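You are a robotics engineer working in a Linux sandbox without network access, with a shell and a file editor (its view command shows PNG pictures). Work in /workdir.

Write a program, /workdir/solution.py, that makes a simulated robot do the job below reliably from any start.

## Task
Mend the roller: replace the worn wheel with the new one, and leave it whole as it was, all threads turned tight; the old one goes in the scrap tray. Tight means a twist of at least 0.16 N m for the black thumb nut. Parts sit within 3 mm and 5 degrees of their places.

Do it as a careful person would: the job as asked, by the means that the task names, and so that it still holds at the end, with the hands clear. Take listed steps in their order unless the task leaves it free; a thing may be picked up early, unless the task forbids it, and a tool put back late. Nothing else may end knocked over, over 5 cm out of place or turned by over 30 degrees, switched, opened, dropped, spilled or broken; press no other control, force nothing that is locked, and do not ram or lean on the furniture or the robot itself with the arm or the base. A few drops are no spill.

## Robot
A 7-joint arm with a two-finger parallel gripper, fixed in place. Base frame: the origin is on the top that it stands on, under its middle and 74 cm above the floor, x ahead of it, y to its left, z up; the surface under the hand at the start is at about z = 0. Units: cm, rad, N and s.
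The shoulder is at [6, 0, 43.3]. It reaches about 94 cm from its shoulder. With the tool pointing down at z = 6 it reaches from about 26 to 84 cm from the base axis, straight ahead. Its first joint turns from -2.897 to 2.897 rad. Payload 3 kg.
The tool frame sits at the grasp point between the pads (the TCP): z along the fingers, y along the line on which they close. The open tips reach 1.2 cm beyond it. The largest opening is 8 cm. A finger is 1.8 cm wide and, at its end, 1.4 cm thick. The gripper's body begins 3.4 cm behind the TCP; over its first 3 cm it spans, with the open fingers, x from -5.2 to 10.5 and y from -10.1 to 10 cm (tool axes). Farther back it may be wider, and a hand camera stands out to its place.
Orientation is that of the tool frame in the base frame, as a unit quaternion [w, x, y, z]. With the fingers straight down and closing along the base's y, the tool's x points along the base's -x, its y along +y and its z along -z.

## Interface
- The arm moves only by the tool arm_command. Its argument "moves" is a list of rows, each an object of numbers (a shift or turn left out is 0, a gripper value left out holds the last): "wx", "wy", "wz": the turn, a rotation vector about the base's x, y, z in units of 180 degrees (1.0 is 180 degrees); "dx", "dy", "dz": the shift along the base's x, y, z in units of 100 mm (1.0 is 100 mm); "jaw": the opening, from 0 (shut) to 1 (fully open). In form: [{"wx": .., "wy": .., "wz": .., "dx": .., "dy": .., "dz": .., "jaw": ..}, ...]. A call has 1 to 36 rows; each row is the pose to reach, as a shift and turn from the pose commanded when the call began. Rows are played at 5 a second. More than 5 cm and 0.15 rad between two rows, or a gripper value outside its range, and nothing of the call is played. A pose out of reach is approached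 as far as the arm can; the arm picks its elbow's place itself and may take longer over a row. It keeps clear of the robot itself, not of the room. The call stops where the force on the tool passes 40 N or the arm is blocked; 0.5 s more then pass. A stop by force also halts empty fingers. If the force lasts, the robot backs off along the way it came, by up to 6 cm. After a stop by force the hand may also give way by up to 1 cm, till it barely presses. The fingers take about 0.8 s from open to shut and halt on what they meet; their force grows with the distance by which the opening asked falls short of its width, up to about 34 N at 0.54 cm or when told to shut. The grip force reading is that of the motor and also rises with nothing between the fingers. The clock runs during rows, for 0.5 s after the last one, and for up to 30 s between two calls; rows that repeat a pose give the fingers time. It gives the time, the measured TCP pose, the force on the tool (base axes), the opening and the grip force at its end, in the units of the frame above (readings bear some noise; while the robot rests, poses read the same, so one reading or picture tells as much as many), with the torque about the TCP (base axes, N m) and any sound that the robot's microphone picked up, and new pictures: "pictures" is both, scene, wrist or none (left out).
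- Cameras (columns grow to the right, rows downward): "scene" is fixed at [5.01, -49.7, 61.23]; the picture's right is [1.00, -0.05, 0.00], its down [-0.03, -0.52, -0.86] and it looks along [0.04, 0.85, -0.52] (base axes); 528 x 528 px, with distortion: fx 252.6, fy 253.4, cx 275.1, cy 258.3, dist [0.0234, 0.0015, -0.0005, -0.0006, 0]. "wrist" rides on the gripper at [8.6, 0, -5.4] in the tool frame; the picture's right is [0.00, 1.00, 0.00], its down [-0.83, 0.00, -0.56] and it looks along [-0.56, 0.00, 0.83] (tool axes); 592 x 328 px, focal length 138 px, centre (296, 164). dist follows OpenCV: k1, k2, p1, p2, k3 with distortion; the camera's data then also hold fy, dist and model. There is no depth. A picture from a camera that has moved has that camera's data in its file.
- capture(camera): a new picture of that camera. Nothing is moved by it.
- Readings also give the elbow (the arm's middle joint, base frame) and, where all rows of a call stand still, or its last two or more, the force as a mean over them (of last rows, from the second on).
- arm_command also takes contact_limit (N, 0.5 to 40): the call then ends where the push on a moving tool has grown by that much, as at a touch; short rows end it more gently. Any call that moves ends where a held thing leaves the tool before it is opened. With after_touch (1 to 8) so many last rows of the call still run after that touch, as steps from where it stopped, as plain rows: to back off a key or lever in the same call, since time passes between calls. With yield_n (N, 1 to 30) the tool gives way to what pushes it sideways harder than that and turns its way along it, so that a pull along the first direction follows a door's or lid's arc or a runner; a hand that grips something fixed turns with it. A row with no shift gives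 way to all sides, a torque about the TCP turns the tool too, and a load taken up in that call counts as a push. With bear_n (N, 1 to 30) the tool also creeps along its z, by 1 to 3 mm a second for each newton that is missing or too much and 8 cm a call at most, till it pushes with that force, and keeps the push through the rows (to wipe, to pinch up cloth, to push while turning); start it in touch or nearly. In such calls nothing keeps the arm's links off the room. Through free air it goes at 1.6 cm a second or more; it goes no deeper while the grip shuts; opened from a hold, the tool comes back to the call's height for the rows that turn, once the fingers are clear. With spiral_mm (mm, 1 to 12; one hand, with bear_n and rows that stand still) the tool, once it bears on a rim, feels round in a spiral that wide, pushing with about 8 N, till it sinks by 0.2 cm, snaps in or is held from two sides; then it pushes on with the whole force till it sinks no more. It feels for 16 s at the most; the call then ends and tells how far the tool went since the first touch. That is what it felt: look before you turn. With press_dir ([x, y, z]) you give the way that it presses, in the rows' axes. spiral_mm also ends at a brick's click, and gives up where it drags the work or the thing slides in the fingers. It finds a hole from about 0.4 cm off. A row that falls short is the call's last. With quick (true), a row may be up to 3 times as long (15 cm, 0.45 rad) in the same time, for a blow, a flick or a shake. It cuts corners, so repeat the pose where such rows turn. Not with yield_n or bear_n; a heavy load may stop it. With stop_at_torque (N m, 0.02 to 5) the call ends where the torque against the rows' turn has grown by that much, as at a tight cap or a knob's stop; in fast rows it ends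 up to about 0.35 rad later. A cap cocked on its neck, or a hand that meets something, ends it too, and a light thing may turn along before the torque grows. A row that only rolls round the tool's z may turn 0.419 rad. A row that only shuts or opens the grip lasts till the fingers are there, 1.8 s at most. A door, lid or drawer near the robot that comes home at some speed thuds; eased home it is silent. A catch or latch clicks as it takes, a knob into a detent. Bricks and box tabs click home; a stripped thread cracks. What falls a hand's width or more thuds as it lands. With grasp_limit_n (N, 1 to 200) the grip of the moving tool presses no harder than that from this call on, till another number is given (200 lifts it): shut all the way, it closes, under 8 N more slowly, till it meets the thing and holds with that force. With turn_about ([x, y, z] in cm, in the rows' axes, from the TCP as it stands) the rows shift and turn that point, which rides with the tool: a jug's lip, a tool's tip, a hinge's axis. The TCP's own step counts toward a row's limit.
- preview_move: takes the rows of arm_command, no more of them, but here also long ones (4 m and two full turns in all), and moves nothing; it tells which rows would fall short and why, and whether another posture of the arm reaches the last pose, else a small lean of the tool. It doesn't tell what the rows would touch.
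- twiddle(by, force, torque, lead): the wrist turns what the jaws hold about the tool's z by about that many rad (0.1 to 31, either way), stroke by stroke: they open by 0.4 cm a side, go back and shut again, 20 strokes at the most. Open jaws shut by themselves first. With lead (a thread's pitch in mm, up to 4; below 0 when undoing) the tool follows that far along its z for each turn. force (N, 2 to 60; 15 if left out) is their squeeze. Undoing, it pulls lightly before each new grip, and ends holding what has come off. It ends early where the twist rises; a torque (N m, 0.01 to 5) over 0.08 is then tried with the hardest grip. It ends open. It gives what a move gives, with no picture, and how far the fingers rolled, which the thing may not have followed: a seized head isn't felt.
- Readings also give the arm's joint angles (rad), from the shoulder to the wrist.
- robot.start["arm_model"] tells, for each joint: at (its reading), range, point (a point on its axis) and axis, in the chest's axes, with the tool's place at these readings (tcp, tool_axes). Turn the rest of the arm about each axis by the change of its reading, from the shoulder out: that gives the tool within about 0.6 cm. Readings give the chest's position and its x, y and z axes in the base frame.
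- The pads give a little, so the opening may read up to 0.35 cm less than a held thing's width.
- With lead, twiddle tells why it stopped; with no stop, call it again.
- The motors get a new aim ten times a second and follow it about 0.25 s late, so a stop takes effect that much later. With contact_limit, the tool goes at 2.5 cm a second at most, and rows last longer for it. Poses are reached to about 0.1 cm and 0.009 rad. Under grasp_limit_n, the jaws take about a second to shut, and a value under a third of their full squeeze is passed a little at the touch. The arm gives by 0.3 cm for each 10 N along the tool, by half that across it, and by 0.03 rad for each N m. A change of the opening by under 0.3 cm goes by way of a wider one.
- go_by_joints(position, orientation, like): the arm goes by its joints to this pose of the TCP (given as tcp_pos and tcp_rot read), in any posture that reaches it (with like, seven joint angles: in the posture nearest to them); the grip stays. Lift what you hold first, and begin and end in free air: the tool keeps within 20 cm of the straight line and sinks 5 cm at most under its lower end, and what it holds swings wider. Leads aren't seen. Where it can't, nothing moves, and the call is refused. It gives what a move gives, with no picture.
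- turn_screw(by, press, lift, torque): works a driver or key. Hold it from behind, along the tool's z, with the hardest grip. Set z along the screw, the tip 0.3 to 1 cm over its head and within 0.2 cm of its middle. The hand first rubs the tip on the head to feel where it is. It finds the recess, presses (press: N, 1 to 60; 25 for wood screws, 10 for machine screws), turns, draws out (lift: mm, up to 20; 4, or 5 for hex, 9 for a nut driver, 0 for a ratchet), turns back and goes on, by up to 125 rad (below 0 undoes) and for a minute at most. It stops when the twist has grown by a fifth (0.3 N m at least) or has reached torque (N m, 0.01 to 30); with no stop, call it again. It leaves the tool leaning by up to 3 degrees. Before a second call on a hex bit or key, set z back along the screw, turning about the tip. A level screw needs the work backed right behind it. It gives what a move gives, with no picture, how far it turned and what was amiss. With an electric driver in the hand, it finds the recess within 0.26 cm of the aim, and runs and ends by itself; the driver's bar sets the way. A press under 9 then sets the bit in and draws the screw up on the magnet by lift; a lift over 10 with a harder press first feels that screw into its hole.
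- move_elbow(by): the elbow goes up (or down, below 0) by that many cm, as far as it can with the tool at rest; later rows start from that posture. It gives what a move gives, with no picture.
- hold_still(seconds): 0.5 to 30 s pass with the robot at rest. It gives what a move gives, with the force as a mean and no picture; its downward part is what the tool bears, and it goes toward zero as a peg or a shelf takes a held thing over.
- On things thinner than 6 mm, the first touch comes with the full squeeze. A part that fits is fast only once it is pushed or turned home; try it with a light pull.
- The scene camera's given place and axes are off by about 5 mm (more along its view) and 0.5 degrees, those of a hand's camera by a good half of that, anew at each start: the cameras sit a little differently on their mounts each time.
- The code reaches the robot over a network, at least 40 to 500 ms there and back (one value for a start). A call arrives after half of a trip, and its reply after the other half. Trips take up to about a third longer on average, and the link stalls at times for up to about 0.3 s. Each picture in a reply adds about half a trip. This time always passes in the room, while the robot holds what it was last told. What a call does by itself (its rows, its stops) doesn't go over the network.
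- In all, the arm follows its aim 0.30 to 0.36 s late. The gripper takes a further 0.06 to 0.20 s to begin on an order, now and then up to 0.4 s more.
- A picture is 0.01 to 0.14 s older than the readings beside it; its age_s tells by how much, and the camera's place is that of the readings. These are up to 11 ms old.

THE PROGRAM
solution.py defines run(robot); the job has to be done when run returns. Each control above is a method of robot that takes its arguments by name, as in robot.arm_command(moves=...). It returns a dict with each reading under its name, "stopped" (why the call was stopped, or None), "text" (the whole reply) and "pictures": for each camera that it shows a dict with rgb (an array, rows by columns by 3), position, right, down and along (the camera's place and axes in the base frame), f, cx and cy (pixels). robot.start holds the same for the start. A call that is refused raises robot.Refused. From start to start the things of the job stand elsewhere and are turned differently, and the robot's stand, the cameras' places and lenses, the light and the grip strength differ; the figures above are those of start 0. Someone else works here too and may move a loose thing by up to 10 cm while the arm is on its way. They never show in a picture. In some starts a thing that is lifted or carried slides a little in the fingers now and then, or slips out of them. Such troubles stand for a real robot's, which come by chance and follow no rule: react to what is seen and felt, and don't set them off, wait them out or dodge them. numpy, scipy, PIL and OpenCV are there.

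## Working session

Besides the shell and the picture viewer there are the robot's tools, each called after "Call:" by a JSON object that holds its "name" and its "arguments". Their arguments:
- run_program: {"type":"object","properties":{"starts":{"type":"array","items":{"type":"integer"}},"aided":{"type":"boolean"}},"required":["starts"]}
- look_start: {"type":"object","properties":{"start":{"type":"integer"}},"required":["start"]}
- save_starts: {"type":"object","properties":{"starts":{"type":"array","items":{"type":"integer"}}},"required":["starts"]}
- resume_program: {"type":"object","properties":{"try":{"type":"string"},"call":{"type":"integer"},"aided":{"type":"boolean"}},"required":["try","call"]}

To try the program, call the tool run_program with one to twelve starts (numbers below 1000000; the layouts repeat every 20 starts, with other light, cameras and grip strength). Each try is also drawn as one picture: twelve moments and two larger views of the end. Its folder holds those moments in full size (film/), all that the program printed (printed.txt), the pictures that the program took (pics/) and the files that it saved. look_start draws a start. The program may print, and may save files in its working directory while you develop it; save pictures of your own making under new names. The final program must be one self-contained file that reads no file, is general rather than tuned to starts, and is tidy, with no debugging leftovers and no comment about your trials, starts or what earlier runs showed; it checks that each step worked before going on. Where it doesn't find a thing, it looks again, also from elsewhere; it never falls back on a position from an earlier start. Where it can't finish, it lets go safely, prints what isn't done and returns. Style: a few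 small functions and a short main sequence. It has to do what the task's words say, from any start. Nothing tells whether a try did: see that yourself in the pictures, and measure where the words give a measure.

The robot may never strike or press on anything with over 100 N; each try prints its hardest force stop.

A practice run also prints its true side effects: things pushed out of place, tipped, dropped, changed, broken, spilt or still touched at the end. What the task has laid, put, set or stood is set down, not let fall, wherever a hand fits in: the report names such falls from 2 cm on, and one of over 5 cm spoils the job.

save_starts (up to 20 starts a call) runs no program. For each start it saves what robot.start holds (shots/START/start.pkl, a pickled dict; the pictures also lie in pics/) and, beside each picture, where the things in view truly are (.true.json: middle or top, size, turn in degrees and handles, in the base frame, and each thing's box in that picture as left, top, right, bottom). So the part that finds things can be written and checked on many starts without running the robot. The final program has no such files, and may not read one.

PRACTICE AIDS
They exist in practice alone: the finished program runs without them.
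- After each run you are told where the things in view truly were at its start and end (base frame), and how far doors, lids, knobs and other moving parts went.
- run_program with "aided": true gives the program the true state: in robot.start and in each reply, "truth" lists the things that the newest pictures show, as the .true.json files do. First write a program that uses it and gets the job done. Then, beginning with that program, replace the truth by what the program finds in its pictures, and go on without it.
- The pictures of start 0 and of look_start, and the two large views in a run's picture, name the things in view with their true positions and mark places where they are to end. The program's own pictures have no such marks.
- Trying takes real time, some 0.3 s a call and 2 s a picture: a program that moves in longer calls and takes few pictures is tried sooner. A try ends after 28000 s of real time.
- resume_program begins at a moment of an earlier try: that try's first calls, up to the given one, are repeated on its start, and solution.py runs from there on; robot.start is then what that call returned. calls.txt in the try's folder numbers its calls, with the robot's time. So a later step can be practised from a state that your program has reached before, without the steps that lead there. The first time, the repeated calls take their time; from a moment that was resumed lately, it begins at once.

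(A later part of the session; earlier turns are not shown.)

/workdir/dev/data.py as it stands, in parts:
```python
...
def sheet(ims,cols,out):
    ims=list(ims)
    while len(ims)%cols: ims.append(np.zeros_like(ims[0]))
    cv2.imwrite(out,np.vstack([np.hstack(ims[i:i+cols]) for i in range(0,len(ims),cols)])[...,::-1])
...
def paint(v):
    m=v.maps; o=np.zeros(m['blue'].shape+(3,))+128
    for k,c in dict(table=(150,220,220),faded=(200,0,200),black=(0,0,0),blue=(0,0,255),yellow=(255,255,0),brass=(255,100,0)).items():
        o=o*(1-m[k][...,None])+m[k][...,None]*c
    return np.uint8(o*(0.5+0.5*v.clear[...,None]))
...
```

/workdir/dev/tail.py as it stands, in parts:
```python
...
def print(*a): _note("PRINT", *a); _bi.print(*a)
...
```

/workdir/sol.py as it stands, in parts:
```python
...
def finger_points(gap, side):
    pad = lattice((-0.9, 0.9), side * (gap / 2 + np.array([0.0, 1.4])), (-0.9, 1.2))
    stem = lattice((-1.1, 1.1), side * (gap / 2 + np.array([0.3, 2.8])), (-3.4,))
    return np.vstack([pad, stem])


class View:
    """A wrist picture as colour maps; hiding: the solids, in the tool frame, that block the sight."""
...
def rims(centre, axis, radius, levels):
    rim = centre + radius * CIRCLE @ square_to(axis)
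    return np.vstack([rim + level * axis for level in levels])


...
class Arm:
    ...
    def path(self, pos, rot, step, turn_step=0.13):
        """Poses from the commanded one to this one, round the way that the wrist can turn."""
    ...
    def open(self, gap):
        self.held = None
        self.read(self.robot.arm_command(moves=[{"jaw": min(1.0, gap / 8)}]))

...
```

```bash
cd /workdir && sed 's/persist><lambda>>//' runs/013_start12/log.txt | cut -c1-260 | sed -n '40,260p' | grep -v preview | head -150
```

```text
36 park 3 257.1 [16.24, 43.37, 16.95] gap 2.75 F [-0.2, 0.1, 0.0]  
37 park>set_down 7 264.0 [16.28, 43.55, 3.07] gap 2.75 F [-0.4, -0.2, -0.6]  
38 park>set_down 17 266.4 [16.37, 43.49, 1.75] gap 2.75 F [0.2, 0.1, 0.6]  stopped in row 8: the force on the tool changed by as much a
39 park>set_down>open 1 267.8 [16.37, 43.49, 1.74] gap 4.18 F [0.8, -0.2, 0.2]  
40 park>set_down>rise 6 269.8 [16.3, 43.54, 5.76] gap 4.18 F [-0.5, -0.1, 0.2]  
41 clear_hand>rise 10 272.6 [16.38, 43.48, 17.04] gap 4.18 F [-0.4, 0.3, -0.1]  
42 fetch>take_off>travel 9 275.2 [32.66, 53.0, 17.0] gap 4.18 F [0.1, 0.1, 0.3]  
43 fetch>take_off>open 1 277.0 [32.65, 53.01, 16.99] gap 4.34 F [0.6, 0.6, -0.2]  
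44 fetch>take_off 4 279.8 [32.8, 53.21, 13.01] gap 4.34 F [0.4, 0.6, -0.6]  
45 fetch>take_off 8 282.2 [32.82, 53.02, 11.01] gap 4.34 F [0.0, -0.4, 1.3]  
46 fetch>take_off>grip>close_on 1 284.4 [32.81, 53.02, 11.01] gap 2.09 F [0.3, 0.1, 1.4]  
47 fetch>take_off 10 287.2 [32.75, 53.02, 14.61] gap 2.09 F [1.2, -0.2, 0.2]  
48 park>travel>rise 3 289.4 [32.84, 52.85, 17.05] gap 0.0 F [0.0, 0.1, 1.4]  stopped in row 3: the held thing left the tool; the commande
49 open 1 290.9 [32.84, 52.85, 17.05] gap 3.79 F [-0.1, 0.1, 0.4]  
50 persist><lambda> hold_still 293.6 [32.84, 52.85, 17.05] gap 3.79 F [0.1, -0.9, -0.6]  
PRINT Setback: the brass collar left the fingers.
51 fetch>find>vantages>travel 3 295.0 [32.85, 52.88, 16.92] gap 3.79 F [0.2, 0.3, -1.3]  
52 fetch>find>vantages>look PIC
    fit brass collar 1 [33.64 42.42  0.79] tilt 10 match 0.58
    fit brass collar 1 [33.53 42.5   1.25] tilt 65 match 0.56
    fit brass collar 1 [33.6  42.41  1.23] tilt 47 match 0.57
    fit brass collar 1 [33.57 42.44  1.27] tilt 60 match 0.57
    fit brass collar 1 [33.61 42.43  1.24] tilt 70 match 0.56
53 fetch>find>plan>reaches PREVIEW every row is in reach
54 fetch>find>travel 6 298.2 [32.87, 52.85, 16.95] gap 3.79 F [-0.5, 0.1, 0.4]  
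55 fetch>find>travel 6 300.2 [33.71, 42.54, 16.98] gap 3.79 F [0.0, 0.0, 0.3]  
56 fetch>find>look PIC
    fit brass collar 2 [33.52 42.49  1.41] tilt 28 match 0.46
    fit brass collar 1 [41.16 34.51  1.27] tilt 8 match 0.95
57 fetch>find>plan>reaches PREVIEW every row is in reach
58 fetch>find>travel 16 305.1 [33.63, 42.38, 16.95] gap 3.79 F [0.2, 0.6, 0.2]  
59 fetch>find>travel 5 306.9 [36.04, 35.12, 17.11] gap 3.79 F [0.0, -0.9, -0.1]  
60 fetch>find>look PIC
    fit brass collar 2 [35.29 39.56 10.58] tilt 39 match 0.10
    fit brass collar 1 [40.82 39.78  1.33] tilt 8 match 0.92
61 fetch>find>plan>reaches PREVIEW every row is in reach
62 fetch>find>travel 4 309.5 [38.37, 39.93, 17.02] gap 3.79 F [-0.2, 0.1, 0.4]  
63 fetch>find>look PIC
    fit brass collar 2 [40.58 39.2   0.97] tilt 25 match 0.24
    fit brass collar 1 [37.86 33.67  1.08] tilt 31 match 0.93
64 fetch>find>plan>reaches PREVIEW every row is in reach
65 fetch>find>travel 7 312.8 [32.85, 53.0, 17.02] gap 3.79 F [0.4, 0.4, -0.3]  
66 fetch>find>travel 7 315.0 [32.81, 52.93, 16.98] gap 3.79 F [-0.3, 0.0, 0.2]  
67 fetch>find>travel 9 317.6 [37.75, 33.38, 16.85] gap 3.79 F [0.3, -0.8, -0.5]  
68 fetch>find>look PIC
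    fit brass collar 2 [35.9  36.31  5.68] tilt 34 match 0.00
69 fetch>find>vantages>travel 10 320.9 [33.05, 52.96, 24.2] gap 3.79 F [0.6, 0.9, 0.7]  
70 fetch>find>vantages>travel 7 323.2 [32.9, 52.95, 24.08] gap 3.79 F [0.4, 0.6, 0.4]  
71 fetch>find>vantages>travel 3 324.6 [32.89, 52.95, 24.09] gap 3.79 F [0.1, 0.2, 0.7]  
72 fetch>find>vantages>look PIC
    fit brass collar 1 [33.49 42.35  0.92] tilt 16 match 0.62
    fit brass collar 1 [33.39 42.41  1.33] tilt 46 match 0.62
    fit brass collar 1 [33.43 42.35  1.29] tilt 39 match 0.62
    fit brass collar 1 [33.43 42.38  1.46] tilt 64 match 0.62
    fit brass collar 1 [33.47 42.35  1.39] tilt 76 match 0.64
73 fetch>find>plan>reaches PREVIEW every row is in reach
74 fetch>find>travel 6 327.5 [32.88, 53.06, 24.0] gap 3.79 F [-1.2, -0.3, 0.1]  
75 fetch>find>travel 6 329.5 [33.48, 42.22, 24.09] gap 3.79 F [0.6, 0.8, -0.2]  
76 fetch>find>travel 5 331.4 [33.4, 42.26, 17.08] gap 3.79 F [0.0, -0.2, 0.2]  
77 fetch>find>look PIC
    fit brass collar 2 [33.45 42.41  1.58] tilt 64 match 0.49
    fit brass collar 1 [41.61 34.02  1.01] tilt 25 match 0.93
78 fetch>find>plan>reaches PREVIEW every row is in reach
79 fetch>find>travel 15 336.2 [33.54, 42.28, 17.0] gap 3.79 F [1.1, 0.0, -0.1]  
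80 fetch>find>travel 6 338.2 [36.78, 33.16, 16.9] gap 3.79 F [0.6, -0.3, -1.0]  
81 fetch>find>look PIC
    fit brass collar 2 [39.29 36.19  6.21] tilt 24 match 0.06
    fit brass collar 1 [40.96 39.67  0.95] tilt 7 match 0.88
82 fetch>find>plan>reaches PREVIEW every row is in reach
83 fetch>find>travel 4 340.9 [36.05, 38.54, 16.87] gap 3.79 F [-0.8, 0.4, -0.4]  
84 fetch>find>look PIC
    fit brass collar 2 [41.23 39.99  1.32] tilt 50 match 0.00
    fit brass collar 1 [34.2  33.98  0.99] tilt 11 match 0.94
85 fetch>find>plan>reaches PREVIEW every row is in reach
86 fetch>find>travel 7 344.1 [32.94, 52.9, 17.05] gap 3.79 F [0.9, -0.3, -0.7]  
87 fetch>find>travel 7 346.3 [32.76, 53.05, 17.14] gap 3.79 F [0.1, -0.3, -0.1]  
88 fetch>find>travel 9 348.9 [34.52, 33.96, 17.07] gap 3.79 F [-0.4, -0.1, -0.1]  
89 fetch>find>look PIC
    fit brass collar 2 [32.87 36.68  7.29] tilt 21 match 0.00
90 fetch>find>vantages>travel 9 352.0 [32.98, 52.97, 23.95] gap 3.79 F [-0.6, -0.8, 0.8]  
91 fetch>find>vantages>travel 23 357.5 [32.79, 53.02, 23.98] gap 3.79 F [0.2, -0.4, 0.4]  
92 fetch>find>vantages>travel 3 358.9 [32.79, 53.02, 23.99] gap 3.79 F [-0.6, -0.4, 0.1]  
93 fetch>find>vantages>look PIC
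    fit brass collar 1 [33.67 42.3   0.92] tilt 13 match 0.64
    fit brass collar 1 [33.7  42.39  1.38] tilt 51 match 0.63
    fit brass collar 1 [33.69 42.37  1.38] tilt 55 match 0.63
    fit brass collar 1 [33.77 42.35  1.45] tilt 72 match 0.64
    fit brass collar 1 [33.77 42.32  1.5 ] tilt 54 match 0.65
94 fetch>find>plan>reaches PREVIEW every row is in reach
95 fetch>find>travel 12 363.1 [32.8, 52.96, 23.92] gap 3.79 F [0.1, 0.4, 0.2]  
96 fetch>find>travel 6 365.1 [33.85, 42.03, 24.15] gap 3.79 F [-0.2, -0.4, -0.3]  
97 fetch>find>travel 5 366.9 [33.77, 42.28, 17.01] gap 3.79 F [0.3, 0.6, 0.6]  
98 fetch>find>look PIC
    fit brass collar 2 [33.74 42.45  1.63] tilt 66 match 0.47
    fit brass collar 1 [33.91 34.34  2.36] tilt 16 match 0.58
    fit brass collar 1 [33.52 34.04  1.87] tilt 72 match 0.70
    fit brass collar 1 [33.54 34.04  1.84] tilt 75 match 0.70
    fit brass collar 1 [33.93 34.32  2.42] tilt 57 match 0.58
    fit brass collar 1 [33.74 34.15  2.01] tilt 73 match 0.70
99 fetch>find>plan>reaches PREVIEW every row is in reach
100 fetch>find>travel 13 371.7 [33.59, 42.33, 16.95] gap 3.79 F [0.2, 0.3, -0.5]  
101 fetch>find>travel 5 373.5 [33.63, 34.07, 16.82] gap 3.79 F [0.1, 0.3, -0.8]  
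102 fetch>find>look PIC
    fit brass collar 2 [33.56 33.77  2.08] tilt 66 match 0.00
    fit brass collar 1 [33.08 38.89  0.88] tilt 16 match 0.59
    fit brass collar 1 [33.   38.97  1.3 ] tilt 71 match 0.59
    fit brass collar 1 [33.06 38.98  1.27] tilt 63 match 0.58
    fit brass collar 1 [33.29 39.13  1.5 ] tilt 87 match 0.62
    fit brass collar 1 [33.28 39.13  1.52] tilt 86 match 0.62
103 fetch>find>plan>reaches PREVIEW every row is in reach
104 fetch>find>travel 15 378.5 [33.47, 34.06, 17.05] gap 3.79 F [-0.5, 0.4, 0.6]  
105 fetch>find>travel 4 380.2 [33.07, 39.04, 17.05] gap 3.79 F [0.4, 0.0, -0.4]  
106 fetch>find>look PIC
    fit brass collar 2 [32.88 39.18  1.33] tilt 66 match 0.00
    fit brass collar 1 [39.58 39.96  0.95] tilt 21 match 0.55
    fit brass collar 1 [39.76 40.13  1.31] tilt 43 match 0.54
    fit brass collar 1 [39.86 40.34  1.93] tilt 75 match 0.73
    fit brass collar 1 [39.96 40.33  1.88] tilt 73 match 0.73
    fit brass collar 1 [39.92 40.46  2.24] tilt 76 match 0.73
107 fetch>find>plan>reaches PREVIEW every row is in reach
108 fetch>find>travel 19 386.1 [33.08, 38.95, 17.06] gap 3.79 F [1.3, 0.8, 0.0]  
109 fetch>find>travel 4 387.7 [35.47, 41.59, 17.16] gap 3.79 F [-0.7, 0.6, 0.8]  
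110 fetch>find>look PIC
    fit brass collar 2 [39.98 40.09  1.25] tilt 72 match 0.58
111 fetch>pick_up>plan>reaches PREVIEW every row is in reach
112 fetch>pick_up>travel 3 390.0 [35.25, 41.34, 17.15] gap 3.79 F [-0.4, -0.4, 0.4]  
113 fetch>pick_up>open 1 391.0 [35.25, 41.34, 17.15] gap 3.79 F [-0.6, 0.5, 0.3]  
114 fetch>pick_up 6 396.8 [38.46, 40.32, 6.09] gap 3.79 F [0.3, -0.1, -0.2]  
115 fetch>pick_up>look PIC
    fit brass collar 2 [40.91 40.14  1.24] tilt 65 match 0.13
PRINT Setback: the brass collar is no longer where it lay.
116 clear_hand>rise 10 400.3 [35.46, 41.33, 16.98] gap 3.79 F [-0.1, 0.8, 0.3]  
117 fetch>find>vantages>travel 7 402.5 [32.67, 52.75, 24.03] gap 3.79 F [0.6, 0.6, 0.0]  
118 fetch>find>vantages>travel 15 406.3 [32.88, 52.94, 23.95] gap 3.79 F [0.1, -0.4, 0.3]  
119 fetch>find>vantages>travel 3 407.8 [32.88, 52.95, 23.95] gap 3.79 F [0.1, -0.7, -0.5]  
120 fetch>find>vantages>look PIC
    fit brass collar 1 [33.47 42.36  0.87] tilt 15 match 0.61
    fit brass collar 1 [33.35 42.43  1.33] tilt 47 match 0.60
    fit brass collar 1 [33.41 42.36  1.31] tilt 42 match 0.61
    fit brass collar 1 [33.4  42.4   1.46] tilt 64 match 0.61
    fit brass collar 1 [33.42 42.38  1.48] tilt 77 match 0.62
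121 fetch>find>plan>reaches PREVIEW every row is in reach
122 fetch>find>travel 6 411.0 [32.8, 53.02, 23.93] gap 3.79 F [0.1, 0.6, -0.2]  
123 fetch>find>travel 6 413.0 [33.46, 42.44, 24.11] gap 3.79 F [0.3, -0.6, 0.1]  
124 fetch>find>travel 5 414.9 [33.49, 42.3, 17.0] gap 3.79 F [0.2, 0.1, 0.0]  
125 fetch>find>look PIC
    fit brass collar 2 [33.42 42.45  1.74] tilt 66 match 0.47
    fit brass collar 1 [40.86 39.65  0.97] tilt 4 match 0.85
126 fetch>find>plan>reaches PREVIEW every row is in reach
127 fetch>find>travel 14 419.5 [33.46, 42.37, 17.03] gap 3.79 F [-0.5, -0.4, 0.0]  
```

```bash
cd /workdir && sed 's/persist><lambda>>//' runs/013_start12/log.txt | cut -c1-230 | grep -v "    fit brass collar 1" | tail -95; cat runs/013_start12/printed.txt | tail -30
```

```text
169 fetch>find>look PIC
    fit brass collar 2 [33.66 33.74  0.83] tilt 13 match 0.00
170 fetch>find>plan>reaches PREVIEW would fall short: row 9 (row 9: joint 7 at its end (1 is at the shoulder); short by 0.2 cm and 0.593 rad; another posture of the arm reaches the last pose)
171 fetch>find>plan>reaches PREVIEW would fall short: row 9 (row 9: joint 7 at its end (1 is at the shoulder); short by 0.5 cm and 0.75 rad; another posture of the arm reaches the last pose)
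172 fetch>find>plan>reaches PREVIEW every row is in reach
173 fetch>find>travel 9 495.7 [32.75, 53.07, 17.08] gap 3.79 F [-0.7, -0.6, -1.2]  
174 fetch>find>travel 23 501.1 [32.82, 52.93, 17.07] gap 3.79 F [0.3, 0.0, 0.4]  
175 fetch>find>travel 4 502.8 [32.83, 52.97, 17.04] gap 3.79 F [-0.5, 0.5, 0.8]  
176 fetch>find>travel 8 505.2 [37.22, 37.65, 16.86] gap 3.79 F [0.1, -0.8, 1.4]  
177 fetch>find>look PIC
    fit brass collar 2 [42.25 38.86  1.26] tilt 49 match 0.00
178 fetch>find>plan>reaches PREVIEW every row is in reach
179 fetch>find>travel 5 508.7 [37.28, 38.57, 16.87] gap 3.79 F [0.0, 0.9, -0.4]  
180 fetch>find>look PIC
    fit brass collar 2 [42.31 38.12  1.28] tilt 49 match 0.06
181 fetch>find>vantages>travel 8 511.7 [32.84, 53.3, 24.04] gap 3.79 F [0.8, 0.3, 0.9]  
182 fetch>find>vantages>travel 9 514.3 [32.9, 53.05, 23.98] gap 3.79 F [-0.1, 0.0, -0.5]  
183 fetch>find>vantages>travel 3 515.7 [32.9, 53.05, 23.98] gap 3.79 F [0.1, -0.1, 0.0]  
184 fetch>find>vantages>look PIC
185 fetch>find>plan>reaches PREVIEW every row is in reach
186 fetch>find>travel 8 519.0 [32.82, 53.04, 23.98] gap 3.79 F [0.4, 0.0, 0.0]  
187 fetch>find>travel 8 521.4 [38.48, 38.39, 23.89] gap 3.79 F [0.3, -0.4, -0.3]  
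188 fetch>find>travel 5 523.2 [38.39, 38.32, 17.19] gap 3.79 F [-0.4, 0.1, 0.3]  
189 fetch>find>look PIC
    fit brass collar 2 [42.07 38.84  1.08] tilt 31 match 0.00
190 fetch>find>plan>reaches PREVIEW every row is in reach
191 fetch>find>travel 4 525.9 [38.21, 35.18, 17.28] gap 3.79 F [-0.1, -0.1, 0.3]  
192 fetch>find>look PIC
    fit brass collar 2 [40.92 35.71  1.25] tilt 67 match 0.00
193 fetch>find>plan>reaches PREVIEW every row is in reach
194 fetch>find>travel 3 528.4 [37.22, 37.18, 17.14] gap 3.79 F [0.2, 0.3, -0.3]  
195 fetch>find>look PIC
    fit brass collar 2 [40.38 38.26  0.79] tilt 5 match 0.00
196 fetch>find>plan>reaches PREVIEW every row is in reach
197 fetch>find>travel 4 531.1 [33.95, 34.49, 17.09] gap 3.79 F [-0.1, 0.9, 0.5]  
198 fetch>find>travel 23 536.5 [33.86, 34.59, 17.07] gap 3.79 F [-0.3, 0.3, 0.8]  
199 fetch>find>travel 3 538.0 [33.85, 34.5, 17.06] gap 3.79 F [0.9, -0.4, -0.8]  
200 fetch>find>travel 3 539.4 [33.84, 34.5, 17.06] gap 3.79 F [-1.1, -0.2, -0.5]  
201 fetch>find>look PIC
    fit brass collar 2 [33.04 34.55  0.93] tilt 19 match 0.00
202 fetch>find>vantages>travel 17 544.2 [33.82, 34.65, 23.87] gap 3.79 F [0.2, 0.1, 0.9]  
203 fetch>find>vantages>travel 9 546.8 [16.46, 43.32, 23.89] gap 3.79 F [-0.4, -0.9, 0.8]  
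204 fetch>find>vantages>look PIC
205 fetch>find>vantages>travel 23 553.0 [16.29, 43.39, 31.62] gap 3.79 F [0.4, 1.2, 0.6]  
206 fetch>find>vantages>travel 3 554.5 [16.36, 43.31, 32.01] gap 3.79 F [-0.2, -0.8, 0.5]  
207 fetch>find>vantages>travel 3 555.9 [16.36, 43.32, 32.01] gap 3.79 F [0.5, 0.4, -0.4]  
208 fetch>find>vantages>look PIC
209 fetch>find>plan>reaches PREVIEW would fall short: row 10 (row 10: joint 7 at its end (1 is at the shoulder); short by 0.8 cm and 1.501 rad; another posture of the arm reaches the last pose)
210 fetch>find>plan>reaches PREVIEW would fall short: row 9, 10, 11, 12 (row 9: joint 7 at its end (1 is at the shoulder); short by 0.9 cm and 1.641 rad; another posture of the arm reaches the last pose)
211 fetch>find>plan>reaches PREVIEW would fall short: row 9, 10, 11 (row 9: joint 7 at its end (1 is at the shoulder); short by 1.1 cm and 1.693 rad; another posture of the arm reaches the last pose)
212 fetch>find>plan>reaches PREVIEW every row is in reach
213 fetch>find>travel 15 561.3 [16.42, 43.4, 31.95] gap 3.79 F [-0.8, -0.4, 0.1]  
214 fetch>find>travel 8 563.7 [30.38, 32.73, 31.82] gap 3.79 F [-0.5, 0.6, -0.7]  
215 fetch>find>travel 8 566.1 [30.52, 33.04, 17.15] gap 3.79 F [0.0, -0.3, -0.4]  
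216 fetch>find>look PIC
    fit brass collar 2 [41.99 34.94  0.86] tilt 15 match 0.00
217 fetch>find>plan>reaches PREVIEW every row is in reach
218 fetch>find>travel 23 572.5 [30.49, 33.04, 17.01] gap 3.79 F [-0.3, -0.2, 0.1]  
219 fetch>find>travel 11 575.6 [30.42, 33.14, 17.01] gap 3.79 F [0.0, 0.2, -0.2]  
220 fetch>find>travel 5 577.4 [36.12, 37.95, 16.77] gap 3.79 F [-0.7, 0.2, -0.4]  
221 fetch>find>look PIC
    fit brass collar 2 [41.3  39.5   1.25] tilt 57 match 0.00
222 fetch>find>plan>reaches PREVIEW would fall short: row 3, 4, 5, 6, 7, 8, 9, 10 (row 3: joint 5, 6 at its end (1 is at the shoulder); short by 1.4 cm and 0.349 rad; another posture of the arm reaches the last pose)
223 fetch>find>plan>reaches PREVIEW would fall short: row 2 (row 2: joint 5, 6 at its end (1 is at the shoulder); short by 7.4 cm and 0.314 rad; another posture of the arm reaches the last pose)
224 fetch>find>plan>reaches PREVIEW every row is in reach
225 fetch>find>travel 8 581.1 [34.07, 47.67, 17.02] gap 3.79 F [-0.8, -0.3, -0.4]  
PRINT Setback: the hand fell short of its aim.
226 fetch>find>vantages>travel 11 582.4 [34.07, 47.47, 18.07] gap 3.79 F [0.1, 0.2, 0.8]  
PRINT Setback: the hand fell short of its aim.
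227 fetch>find>vantages>travel 9 583.4 [33.98, 47.27, 18.38] gap 3.79 F [1.1, 0.1, 0.9]  
PRINT Setback: the hand fell short of its aim.
228 fetch>find>vantages>travel 9 584.4 [33.94, 47.19, 18.66] gap 3.79 F [0.0, 0.6, -0.1]  
PRINT Setback: the hand fell short of its aim.
229 fetch>find>vantages>travel 9 585.4 [33.83, 47.12, 19.02] gap 3.79 F [0.2, 0.0, -0.1]  
PRINT Setback: the hand fell short of its aim.
230 fetch>find>vantages>travel 8 586.5 [33.73, 46.88, 19.24] gap 3.79 F [-1.1, 0.5, -1.1]  
PRINT Setback: the hand fell short of its aim.
PRINT Stopped, as the hand fell short of its aim. Not done: take off the collar; put the worn wheel in the scrap tray; fit the new wheel; fit the collar; screw the thumb nut on tight.
231 withdraw>rise 7 587.5 [33.37, 46.57, 20.77] gap 3.79 F [0.4, 0.5, -0.9]  
PRINT Setback: the hand fell short of its aim.
232 withdraw>rise 6 588.5 [32.96, 46.06, 22.43] gap 3.79 F [-0.3, 0.5, -0.7]  
PRINT Setback: the hand fell short of its aim.
233 withdraw>rise 6 589.5 [32.71, 45.78, 23.53] gap 3.79 F [-0.1, 0.1, -0.2]  
PRINT Setback: the hand fell short of its aim.
234 withdraw>rise 5 590.6 [32.47, 45.52, 24.33] gap 3.79 F [-0.5, 0.2, 0.9]  
PRINT Setback: the hand fell short of its aim.
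235 withdraw>rise 5 591.6 [32.23, 45.24, 25.23] gap 3.79 F [-0.4, -0.2, -0.3]  
PRINT Setback: the hand fell short of its aim.
236 withdraw>rise 5 592.6 [31.94, 45.0, 26.18] gap 3.79 F [-0.5, 0.1, 0.1]  
PRINT Setback: the hand fell short of its aim.
237 withdraw>rise 5 593.6 [31.81, 44.78, 27.03] gap 3.79 F [0.1, 0.2, 0.7]  
PRINT Setback: the hand fell short of its aim.
238 withdraw>rise 4 594.7 [31.55, 44.49, 27.77] gap 3.79 F [0.8, 0.7, 0.0]  
PRINT Setback: the hand fell short of its aim.
PRINT The hand is not clear, as the hand fell short of its aim.
Setback: the brass collar left the fingers.
Setback: the brass collar is no longer where it lay.
Setback: the hand fell short of its aim.
Setback: the hand fell short of its aim.
Setback: the hand fell short of its aim.
Setback: the hand fell short of its aim.
Setback: the hand fell short of its aim.
Setback: the hand fell short of its aim.
Stopped, as the hand fell short of its aim. Not done: take off the collar; put the worn wheel in the scrap tray; fit the new wheel; fit the collar; screw the thumb nut on tight.
Setback: the hand fell short of its aim.
Setback: the hand fell short of its aim.
Setback: the hand fell short of its aim.
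Setback: the hand fell short of its aim.
Setback: the hand fell short of its aim.
Setback: the hand fell short of its aim.
Setback: the hand fell short of its aim.
Setback: the hand fell short of its aim.
The hand is not clear, as the hand fell short of its aim.
```

```bash
cd /workdir && cat > dev/d2.py <<'EOF'
"""loader for unaided logs"""
import pickle, glob, cv2, numpy as np, sys, time
sys.path.insert(0,'/workdir'); sys.path.insert(0,'/workdir/dev')
import sol
from data import sheet, paint, overlay, topview
from scipy.spatial.transform import Rotation as Rot
np.set_printoptions(precision=2,suppress=True,linewidth=200)
def load(run):
    L=pickle.load(open(run+'/log.pkl','rb')); out={}; last=None
    for n,(name,kw,rep,where) in enumerate(L):
        if 'tcp_pos' in rep and name not in('capture','preview_move'): last=rep
        if name=='capture':
            cam=list(rep['pictures'])[0]
            pic=dict(rep['pictures'][cam]); pic['rgb']=cv2.imdecode(pic['rgb'],1)
            out[n]=dict(pic=pic,cam=cam,p=np.array(last['tcp_pos']),rot=Rot.from_quat(np.roll(last['tcp_rot'],-1)),gap=last['finger_gap'],where=where,n=n)
    return out,L
def mount_of(run):
    import re
    for l in open(run+'/log.txt'):
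        if l.strip().startswith('calibrate'):
            x=[float(a) for a in re.findall(r'-?\d+\.\d*(?:e-?\d+)?',l)]
            return np.array(x[:2]),np.array(x[2:])
def V(e,mount,held=None):
    hide=[sol.finger_points(e['gap'],s) for s in (-1,1)]
    if held: hide.append(sol.rims(np.zeros(3),sol.UP,held.radius+0.3,(-0.3,held.height+0.5)))
    return sol.View(e['pic'],e['p'],e['rot'],mount,hide)
EOF
python3 - <<'EOF'
import sys; sys.path.insert(0,'dev')
from d2 import *
E,L=load('runs/013_start12'); ax,m=mount_of('runs/013_start12'); print(ax,m)
ims=[]
for n in (52,56,72,98):
    v=V(E[n],m); ims+= [v.picture['rgb'],paint(v)]
sheet([cv2.resize(i,None,fx=1.5,fy=1.5,interpolation=cv2.INTER_CUBIC) for i in ims],2,'v/a.png')
EOF
```

```text
[32.8  53.01] [ 8.81 -0.04 -5.34  0.    0.   -0.  ]
```

View /workdir/v/a.png

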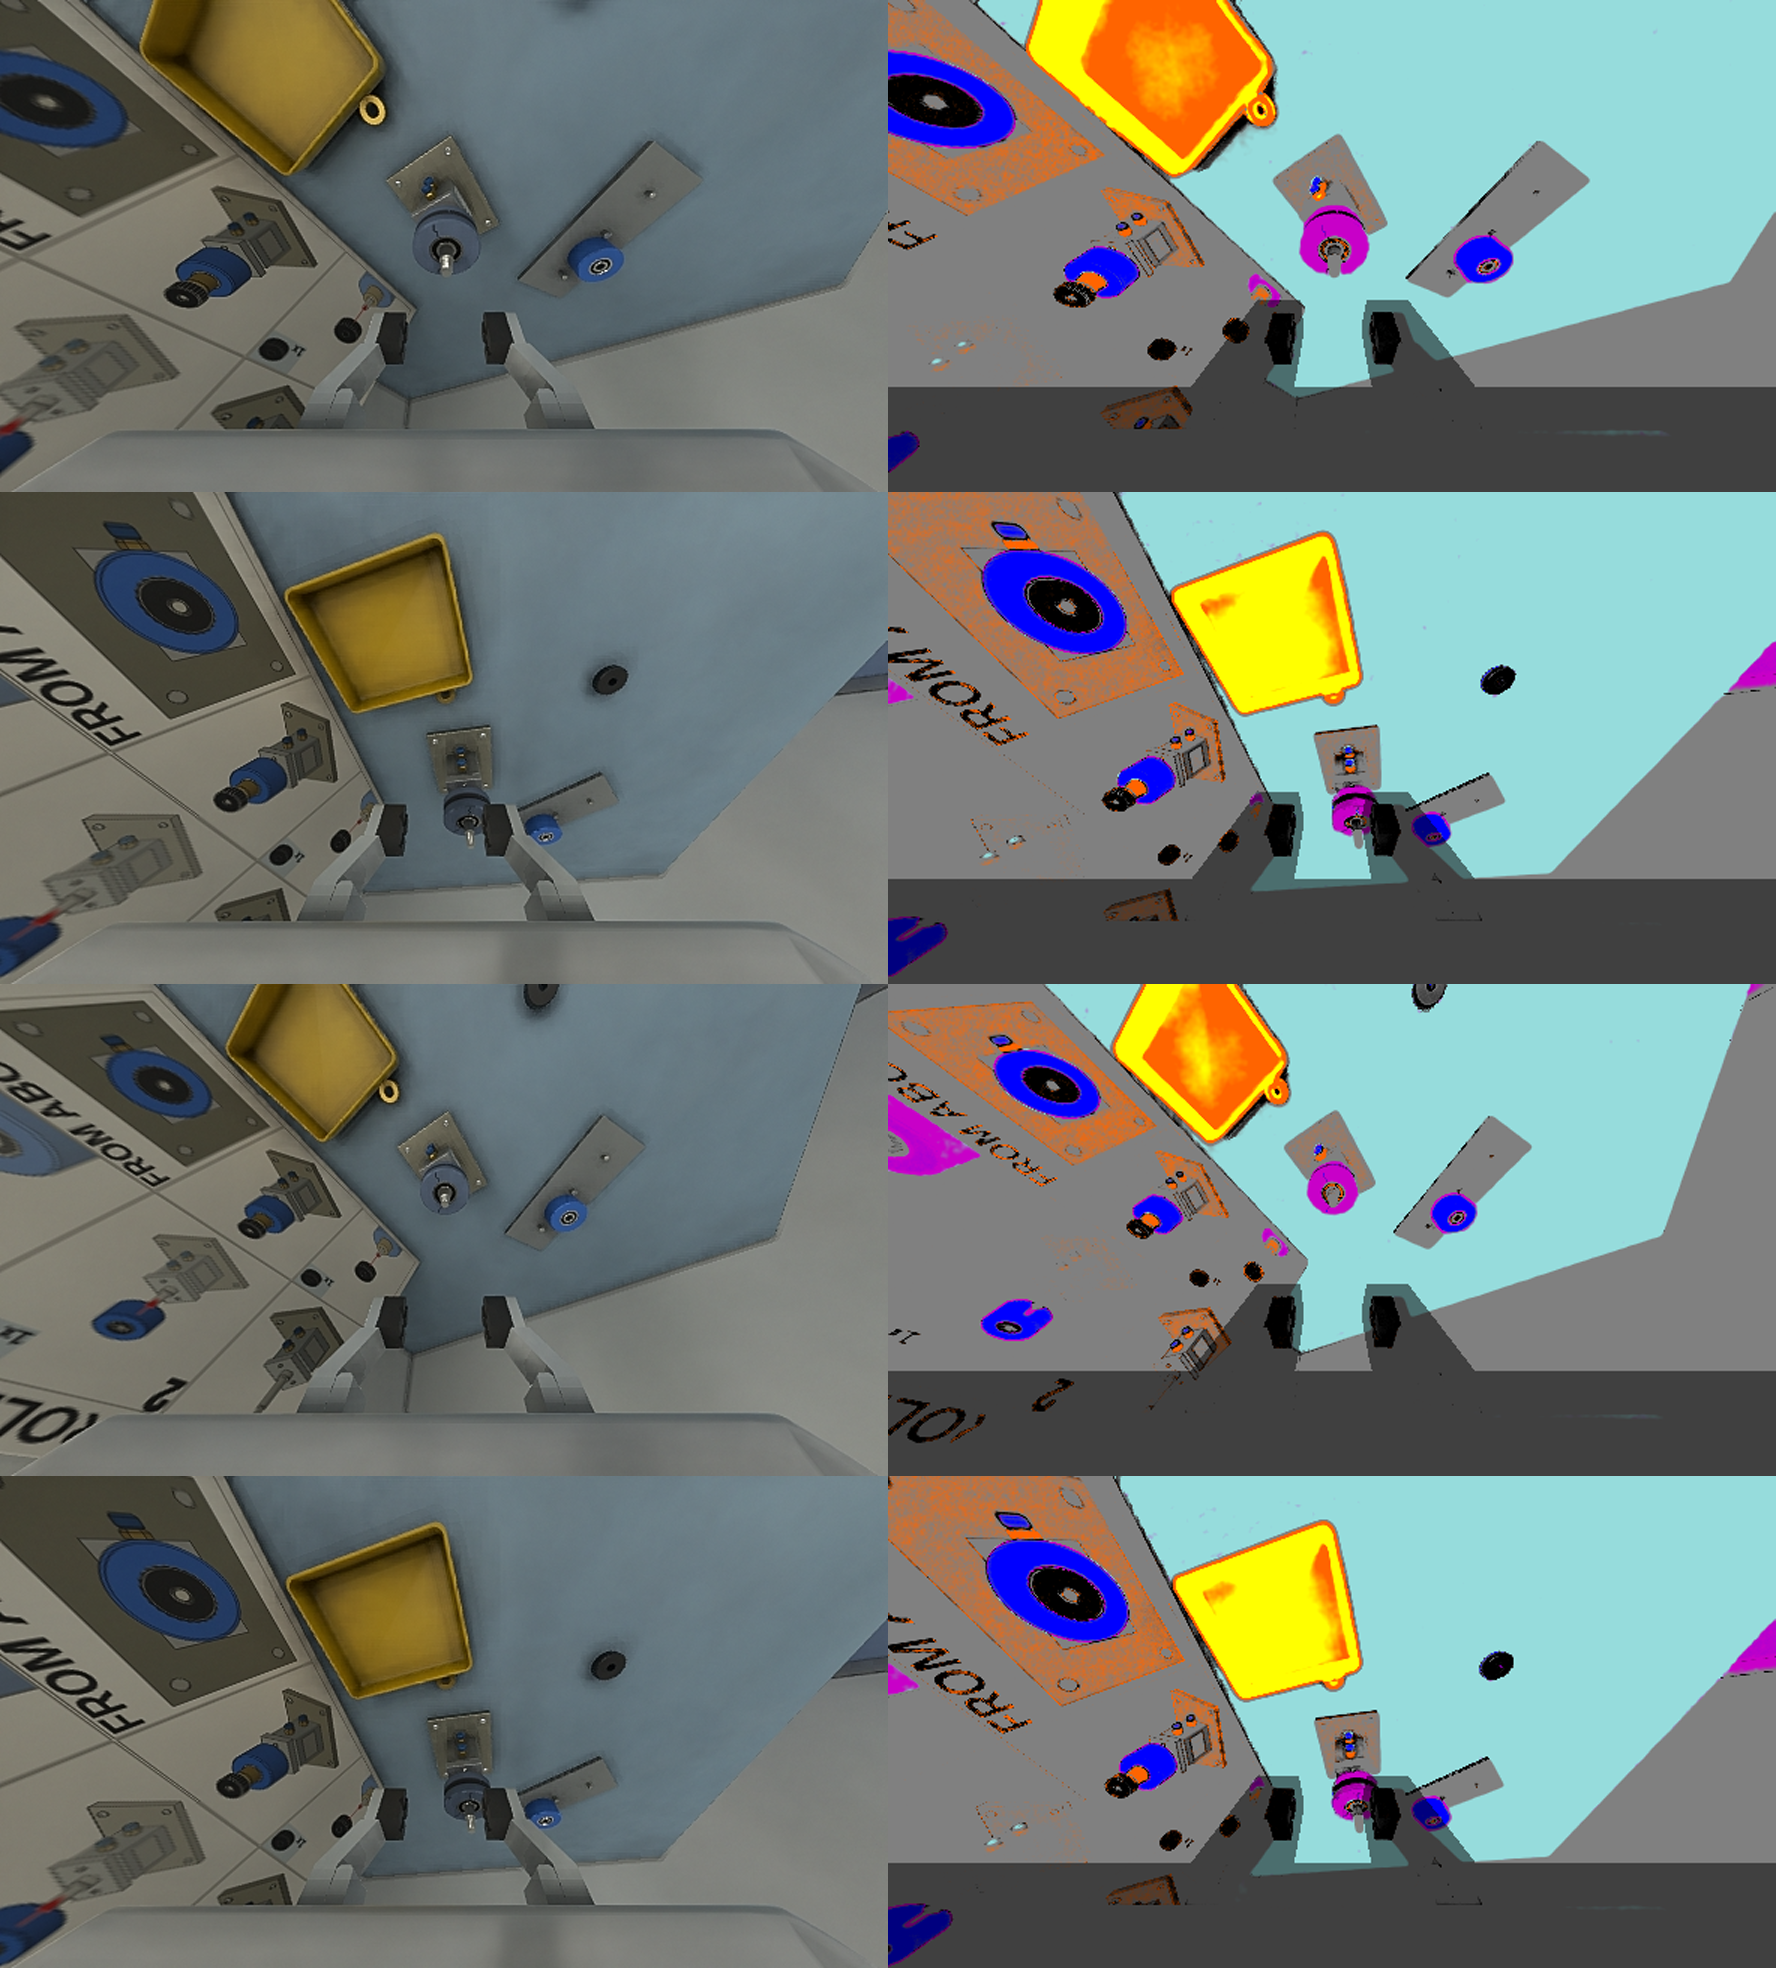

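```bash
cd /workdir && python3 - <<'EOF'
import sys; sys.path.insert(0,'dev')
from d2 import *
E,L=load('runs/013_start12')
print(L[0][2]['arm_model']['range'])
for n,(name,kw,rep,where) in enumerate(L):
    if name=='arm_command' and (n%9==0 or 196<n<230):
        r=Rot.from_quat(np.roll(rep['tcp_rot'],-1)); 
        print(n,np.array(rep['joint angles']),np.array(rep['elbow']),np.array(rep['tcp_pos']),r.apply([0,0,1]))
print(L[225][2]['text']); print(L[226][2]['text'])
EOF
```

```text
[[-2.86234, 2.86234], [-1.72788, 1.72788], [-2.86234, 2.86234], [0.10472, 3.03687], [-2.86234, 2.86234], [-0.57596, 3.12414], [-3.64774, 2.07694]]
36 [ 0.92  0.29  0.37  2.56 -0.33  0.33  0.37] [13.96 14.78 71.43] [16.24 43.37 16.95] [ 0. -0. -1.]
45 [ 0.86  0.7   0.23  2.   -0.33  0.47  0.31] [21.9  21.19 62.2 ] [32.82 53.02 11.01] [ 0.  0. -1.]
54 [ 0.74  0.58  0.35  2.04 -0.36  0.58 -0.08] [21.7  18.23 65.64] [32.87 52.85 16.95] [ 0. -0. -1.]
90 [ 1.19  0.4  -0.09  2.05  0.05  0.69  1.07] [14.14 18.09 69.19] [32.98 52.97 23.95] [ 0. -0. -1.]
108 [ 1.93  0.48 -0.81  2.52  0.19  0.24  1.26] [ 4.74 20.72 68.61] [33.08 38.95 17.06] [ 0.29 -0.07 -0.95]
117 [ 1.95  0.55 -0.81  2.1   0.14  0.61  1.37] [ 3.75 22.18 67.28] [32.67 52.75 24.03] [ 0.29 -0.07 -0.95]
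153 [ 1.85  0.43 -0.67  2.62  0.97  0.01  0.03] [ 5.59 19.96 69.48] [33.65 34.07 16.97] [ 0.29  0.07 -0.96]
162 [ 0.64  0.05  0.29  2.59 -0.04  0.5  -3.15] [11.92  7.53 74.75] [32.08 35.69 24.05] [ 0.  0. -1.]
197 [ 1.77  0.37 -0.7   2.6   0.69  0.2   0.2 ] [ 7.86 18.22 70.25] [33.95 34.49 17.09] [ 0.14  0.04 -0.99]
198 [ 1.08  0.26 -0.17  2.57  0.14  0.32 -2.24] [14.73 13.53 71.67] [33.86 34.59 17.07] [-0.01 -0.   -1.  ]
199 [ 1.06  0.26 -0.14  2.57  0.12  0.32 -2.35] [15.05 13.1  71.34] [33.85 34.5  17.06] [-0. -0. -1.]
200 [ 1.06  0.26 -0.14  2.57  0.12  0.32 -2.35] [15.05 13.1  71.34] [33.84 34.5  17.06] [-0. -0. -1.]
202 [ 1.35  0.06 -0.45  2.59  0.07  0.49 -0.37] [11.42  8.48 74.31] [33.82 34.65 23.87] [ 0.    0.01 -1.  ]
203 [ 1.54  0.06 -0.2   2.58  0.03  0.5   0.1 ] [ 8.06  9.83 74.22] [16.46 43.32 23.89] [-0. -0. -1.]
205 [ 1.67 -0.13 -0.34  2.55 -0.07  0.72 -2.79] [ 8.32  3.59 75.41] [16.29 43.39 31.62] [ 0.  0. -1.]
206 [ 1.68 -0.14 -0.34  2.55 -0.07  0.73 -2.92] [ 8.6   3.41 75.99] [16.36 43.31 32.01] [ 0.  0. -1.]
207 [ 1.68 -0.14 -0.34  2.55 -0.07  0.73 -2.92] [ 8.6   3.41 75.99] [16.36 43.32 32.01] [ 0.  0. -1.]
213 [ 1.37 -0.15  0.1   2.61 -0.92  0.72 -1.13] [ 5.76  3.66 75.79] [16.42 43.4  31.95] [ 0.55  0.11 -0.83]
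214 [ 1.14 -0.32 -0.19  2.81 -1.22  0.49 -1.31] [ 6.39 -2.63 75.98] [30.38 32.73 31.82] [ 0.55  0.11 -0.83]
215 [ 1.08  0.21 -0.13  2.62 -1.91  0.4  -0.52] [13.8  12.4  72.49] [30.52 33.04 17.15] [ 0.55  0.11 -0.83]
218 [ 1.35  0.58 -0.5   2.09 -2.72 -0.57 -1.93] [15.13 21.78 65.83] [30.49 33.04 17.01] [ 0.04 -0.03 -1.  ]
219 [ 1.7   0.52 -0.78  2.29 -2.61 -0.28 -2.85] [ 9.22 21.47 67.85] [30.42 33.14 17.01] [ 0.29  0.07 -0.95]
220 [ 1.58  0.69 -0.77  2.03 -2.48 -0.42 -2.98] [11.56 24.85 63.96] [36.12 37.95 16.77] [ 0.29  0.07 -0.95]
225 [ 1.53  0.83 -0.55  1.65 -2.86 -0.58 -2.44] [11.53 27.75 59.5 ] [34.07 47.67 17.02] [ 0.29  0.07 -0.95]
226 [ 1.43  0.76 -0.46  1.67 -2.87 -0.57 -2.6 ] [13.26 26.51 61.17] [34.07 47.47 18.07] [ 0.23  0.11 -0.97]
227 [ 1.41  0.74 -0.43  1.68 -2.88 -0.57 -2.66] [13.83 26.   61.89] [33.98 47.27 18.38] [ 0.22  0.12 -0.97]
228 [ 1.38  0.73 -0.4   1.69 -2.88 -0.57 -2.72] [14.49 25.56 61.83] [33.94 47.19 18.66] [ 0.2   0.13 -0.97]
229 [ 1.35  0.71 -0.38  1.71 -2.87 -0.56 -2.77] [14.55 25.08 62.41] [33.83 47.12 19.02] [ 0.19  0.14 -0.97]
234 [ 1.42  0.54 -0.45  1.83 -2.88 -0.57 -2.84] [12.91 21.93 66.73] [32.47 45.52 24.33] [ 0.19  0.17 -0.97]
clock: 581.1
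tcp_pos: [34.07, 47.67, 17.02]
tcp_rot: [0.149, -0.117, 0.982, 0.018]
wrist_force: [-0.8, -0.3, -0.4]
ft_torque: [0.01, -0.01, -0.02]
finger_gap: 3.79
grip_force: 0.0
joint angles: [1.527, 0.826, -0.55, 1.648, -2.857, -0.578, -2.435]
elbow: [11.53, 27.75, 59.5]
out of reach, approached as far as the arm can: row 4 (row 4: joint 5, 6 at its end (1 is at the shoulder); short by 0.4 cm and 0.0 rad)
joints allow a turn about the tool's z of: [4.538, -1.047]
chest position: [0.02, 0.02, 43.3]
chest axes: [[1.0, 0.0, 0.0], [0.0, 1.0, 0.0], [0.0, 0.0, 1.0]]
clock: 582.4
tcp_pos: [34.07, 47.47, 18.07]
tcp_rot: [0.126, -0.181, 0.975, 0.031]
wrist_force: [0.1, 0.2, 0.8]
ft_torque: [0.01, 0.04, -0.01]
finger_gap: 3.79
grip_force: 0.0
joint angles: [1.433, 0.761, -0.459, 1.67, -2.873, -0.572, -2.601]
elbow: [13.26, 26.51, 61.17]
out of reach, approached as far as the arm can: row 2 (row 2: joint 5, 6 at its end (1 is at the shoulder); short by 0.6 cm and 0.052 rad)
joints allow a turn about the tool's z of: [4.712, -0.873]
chest position: [0.02, 0.02, 43.3]
chest axes: [[1.0, 0.0, 0.0], [0.0, 1.0, 0.0], [0.0, 0.0, 1.0]]
```

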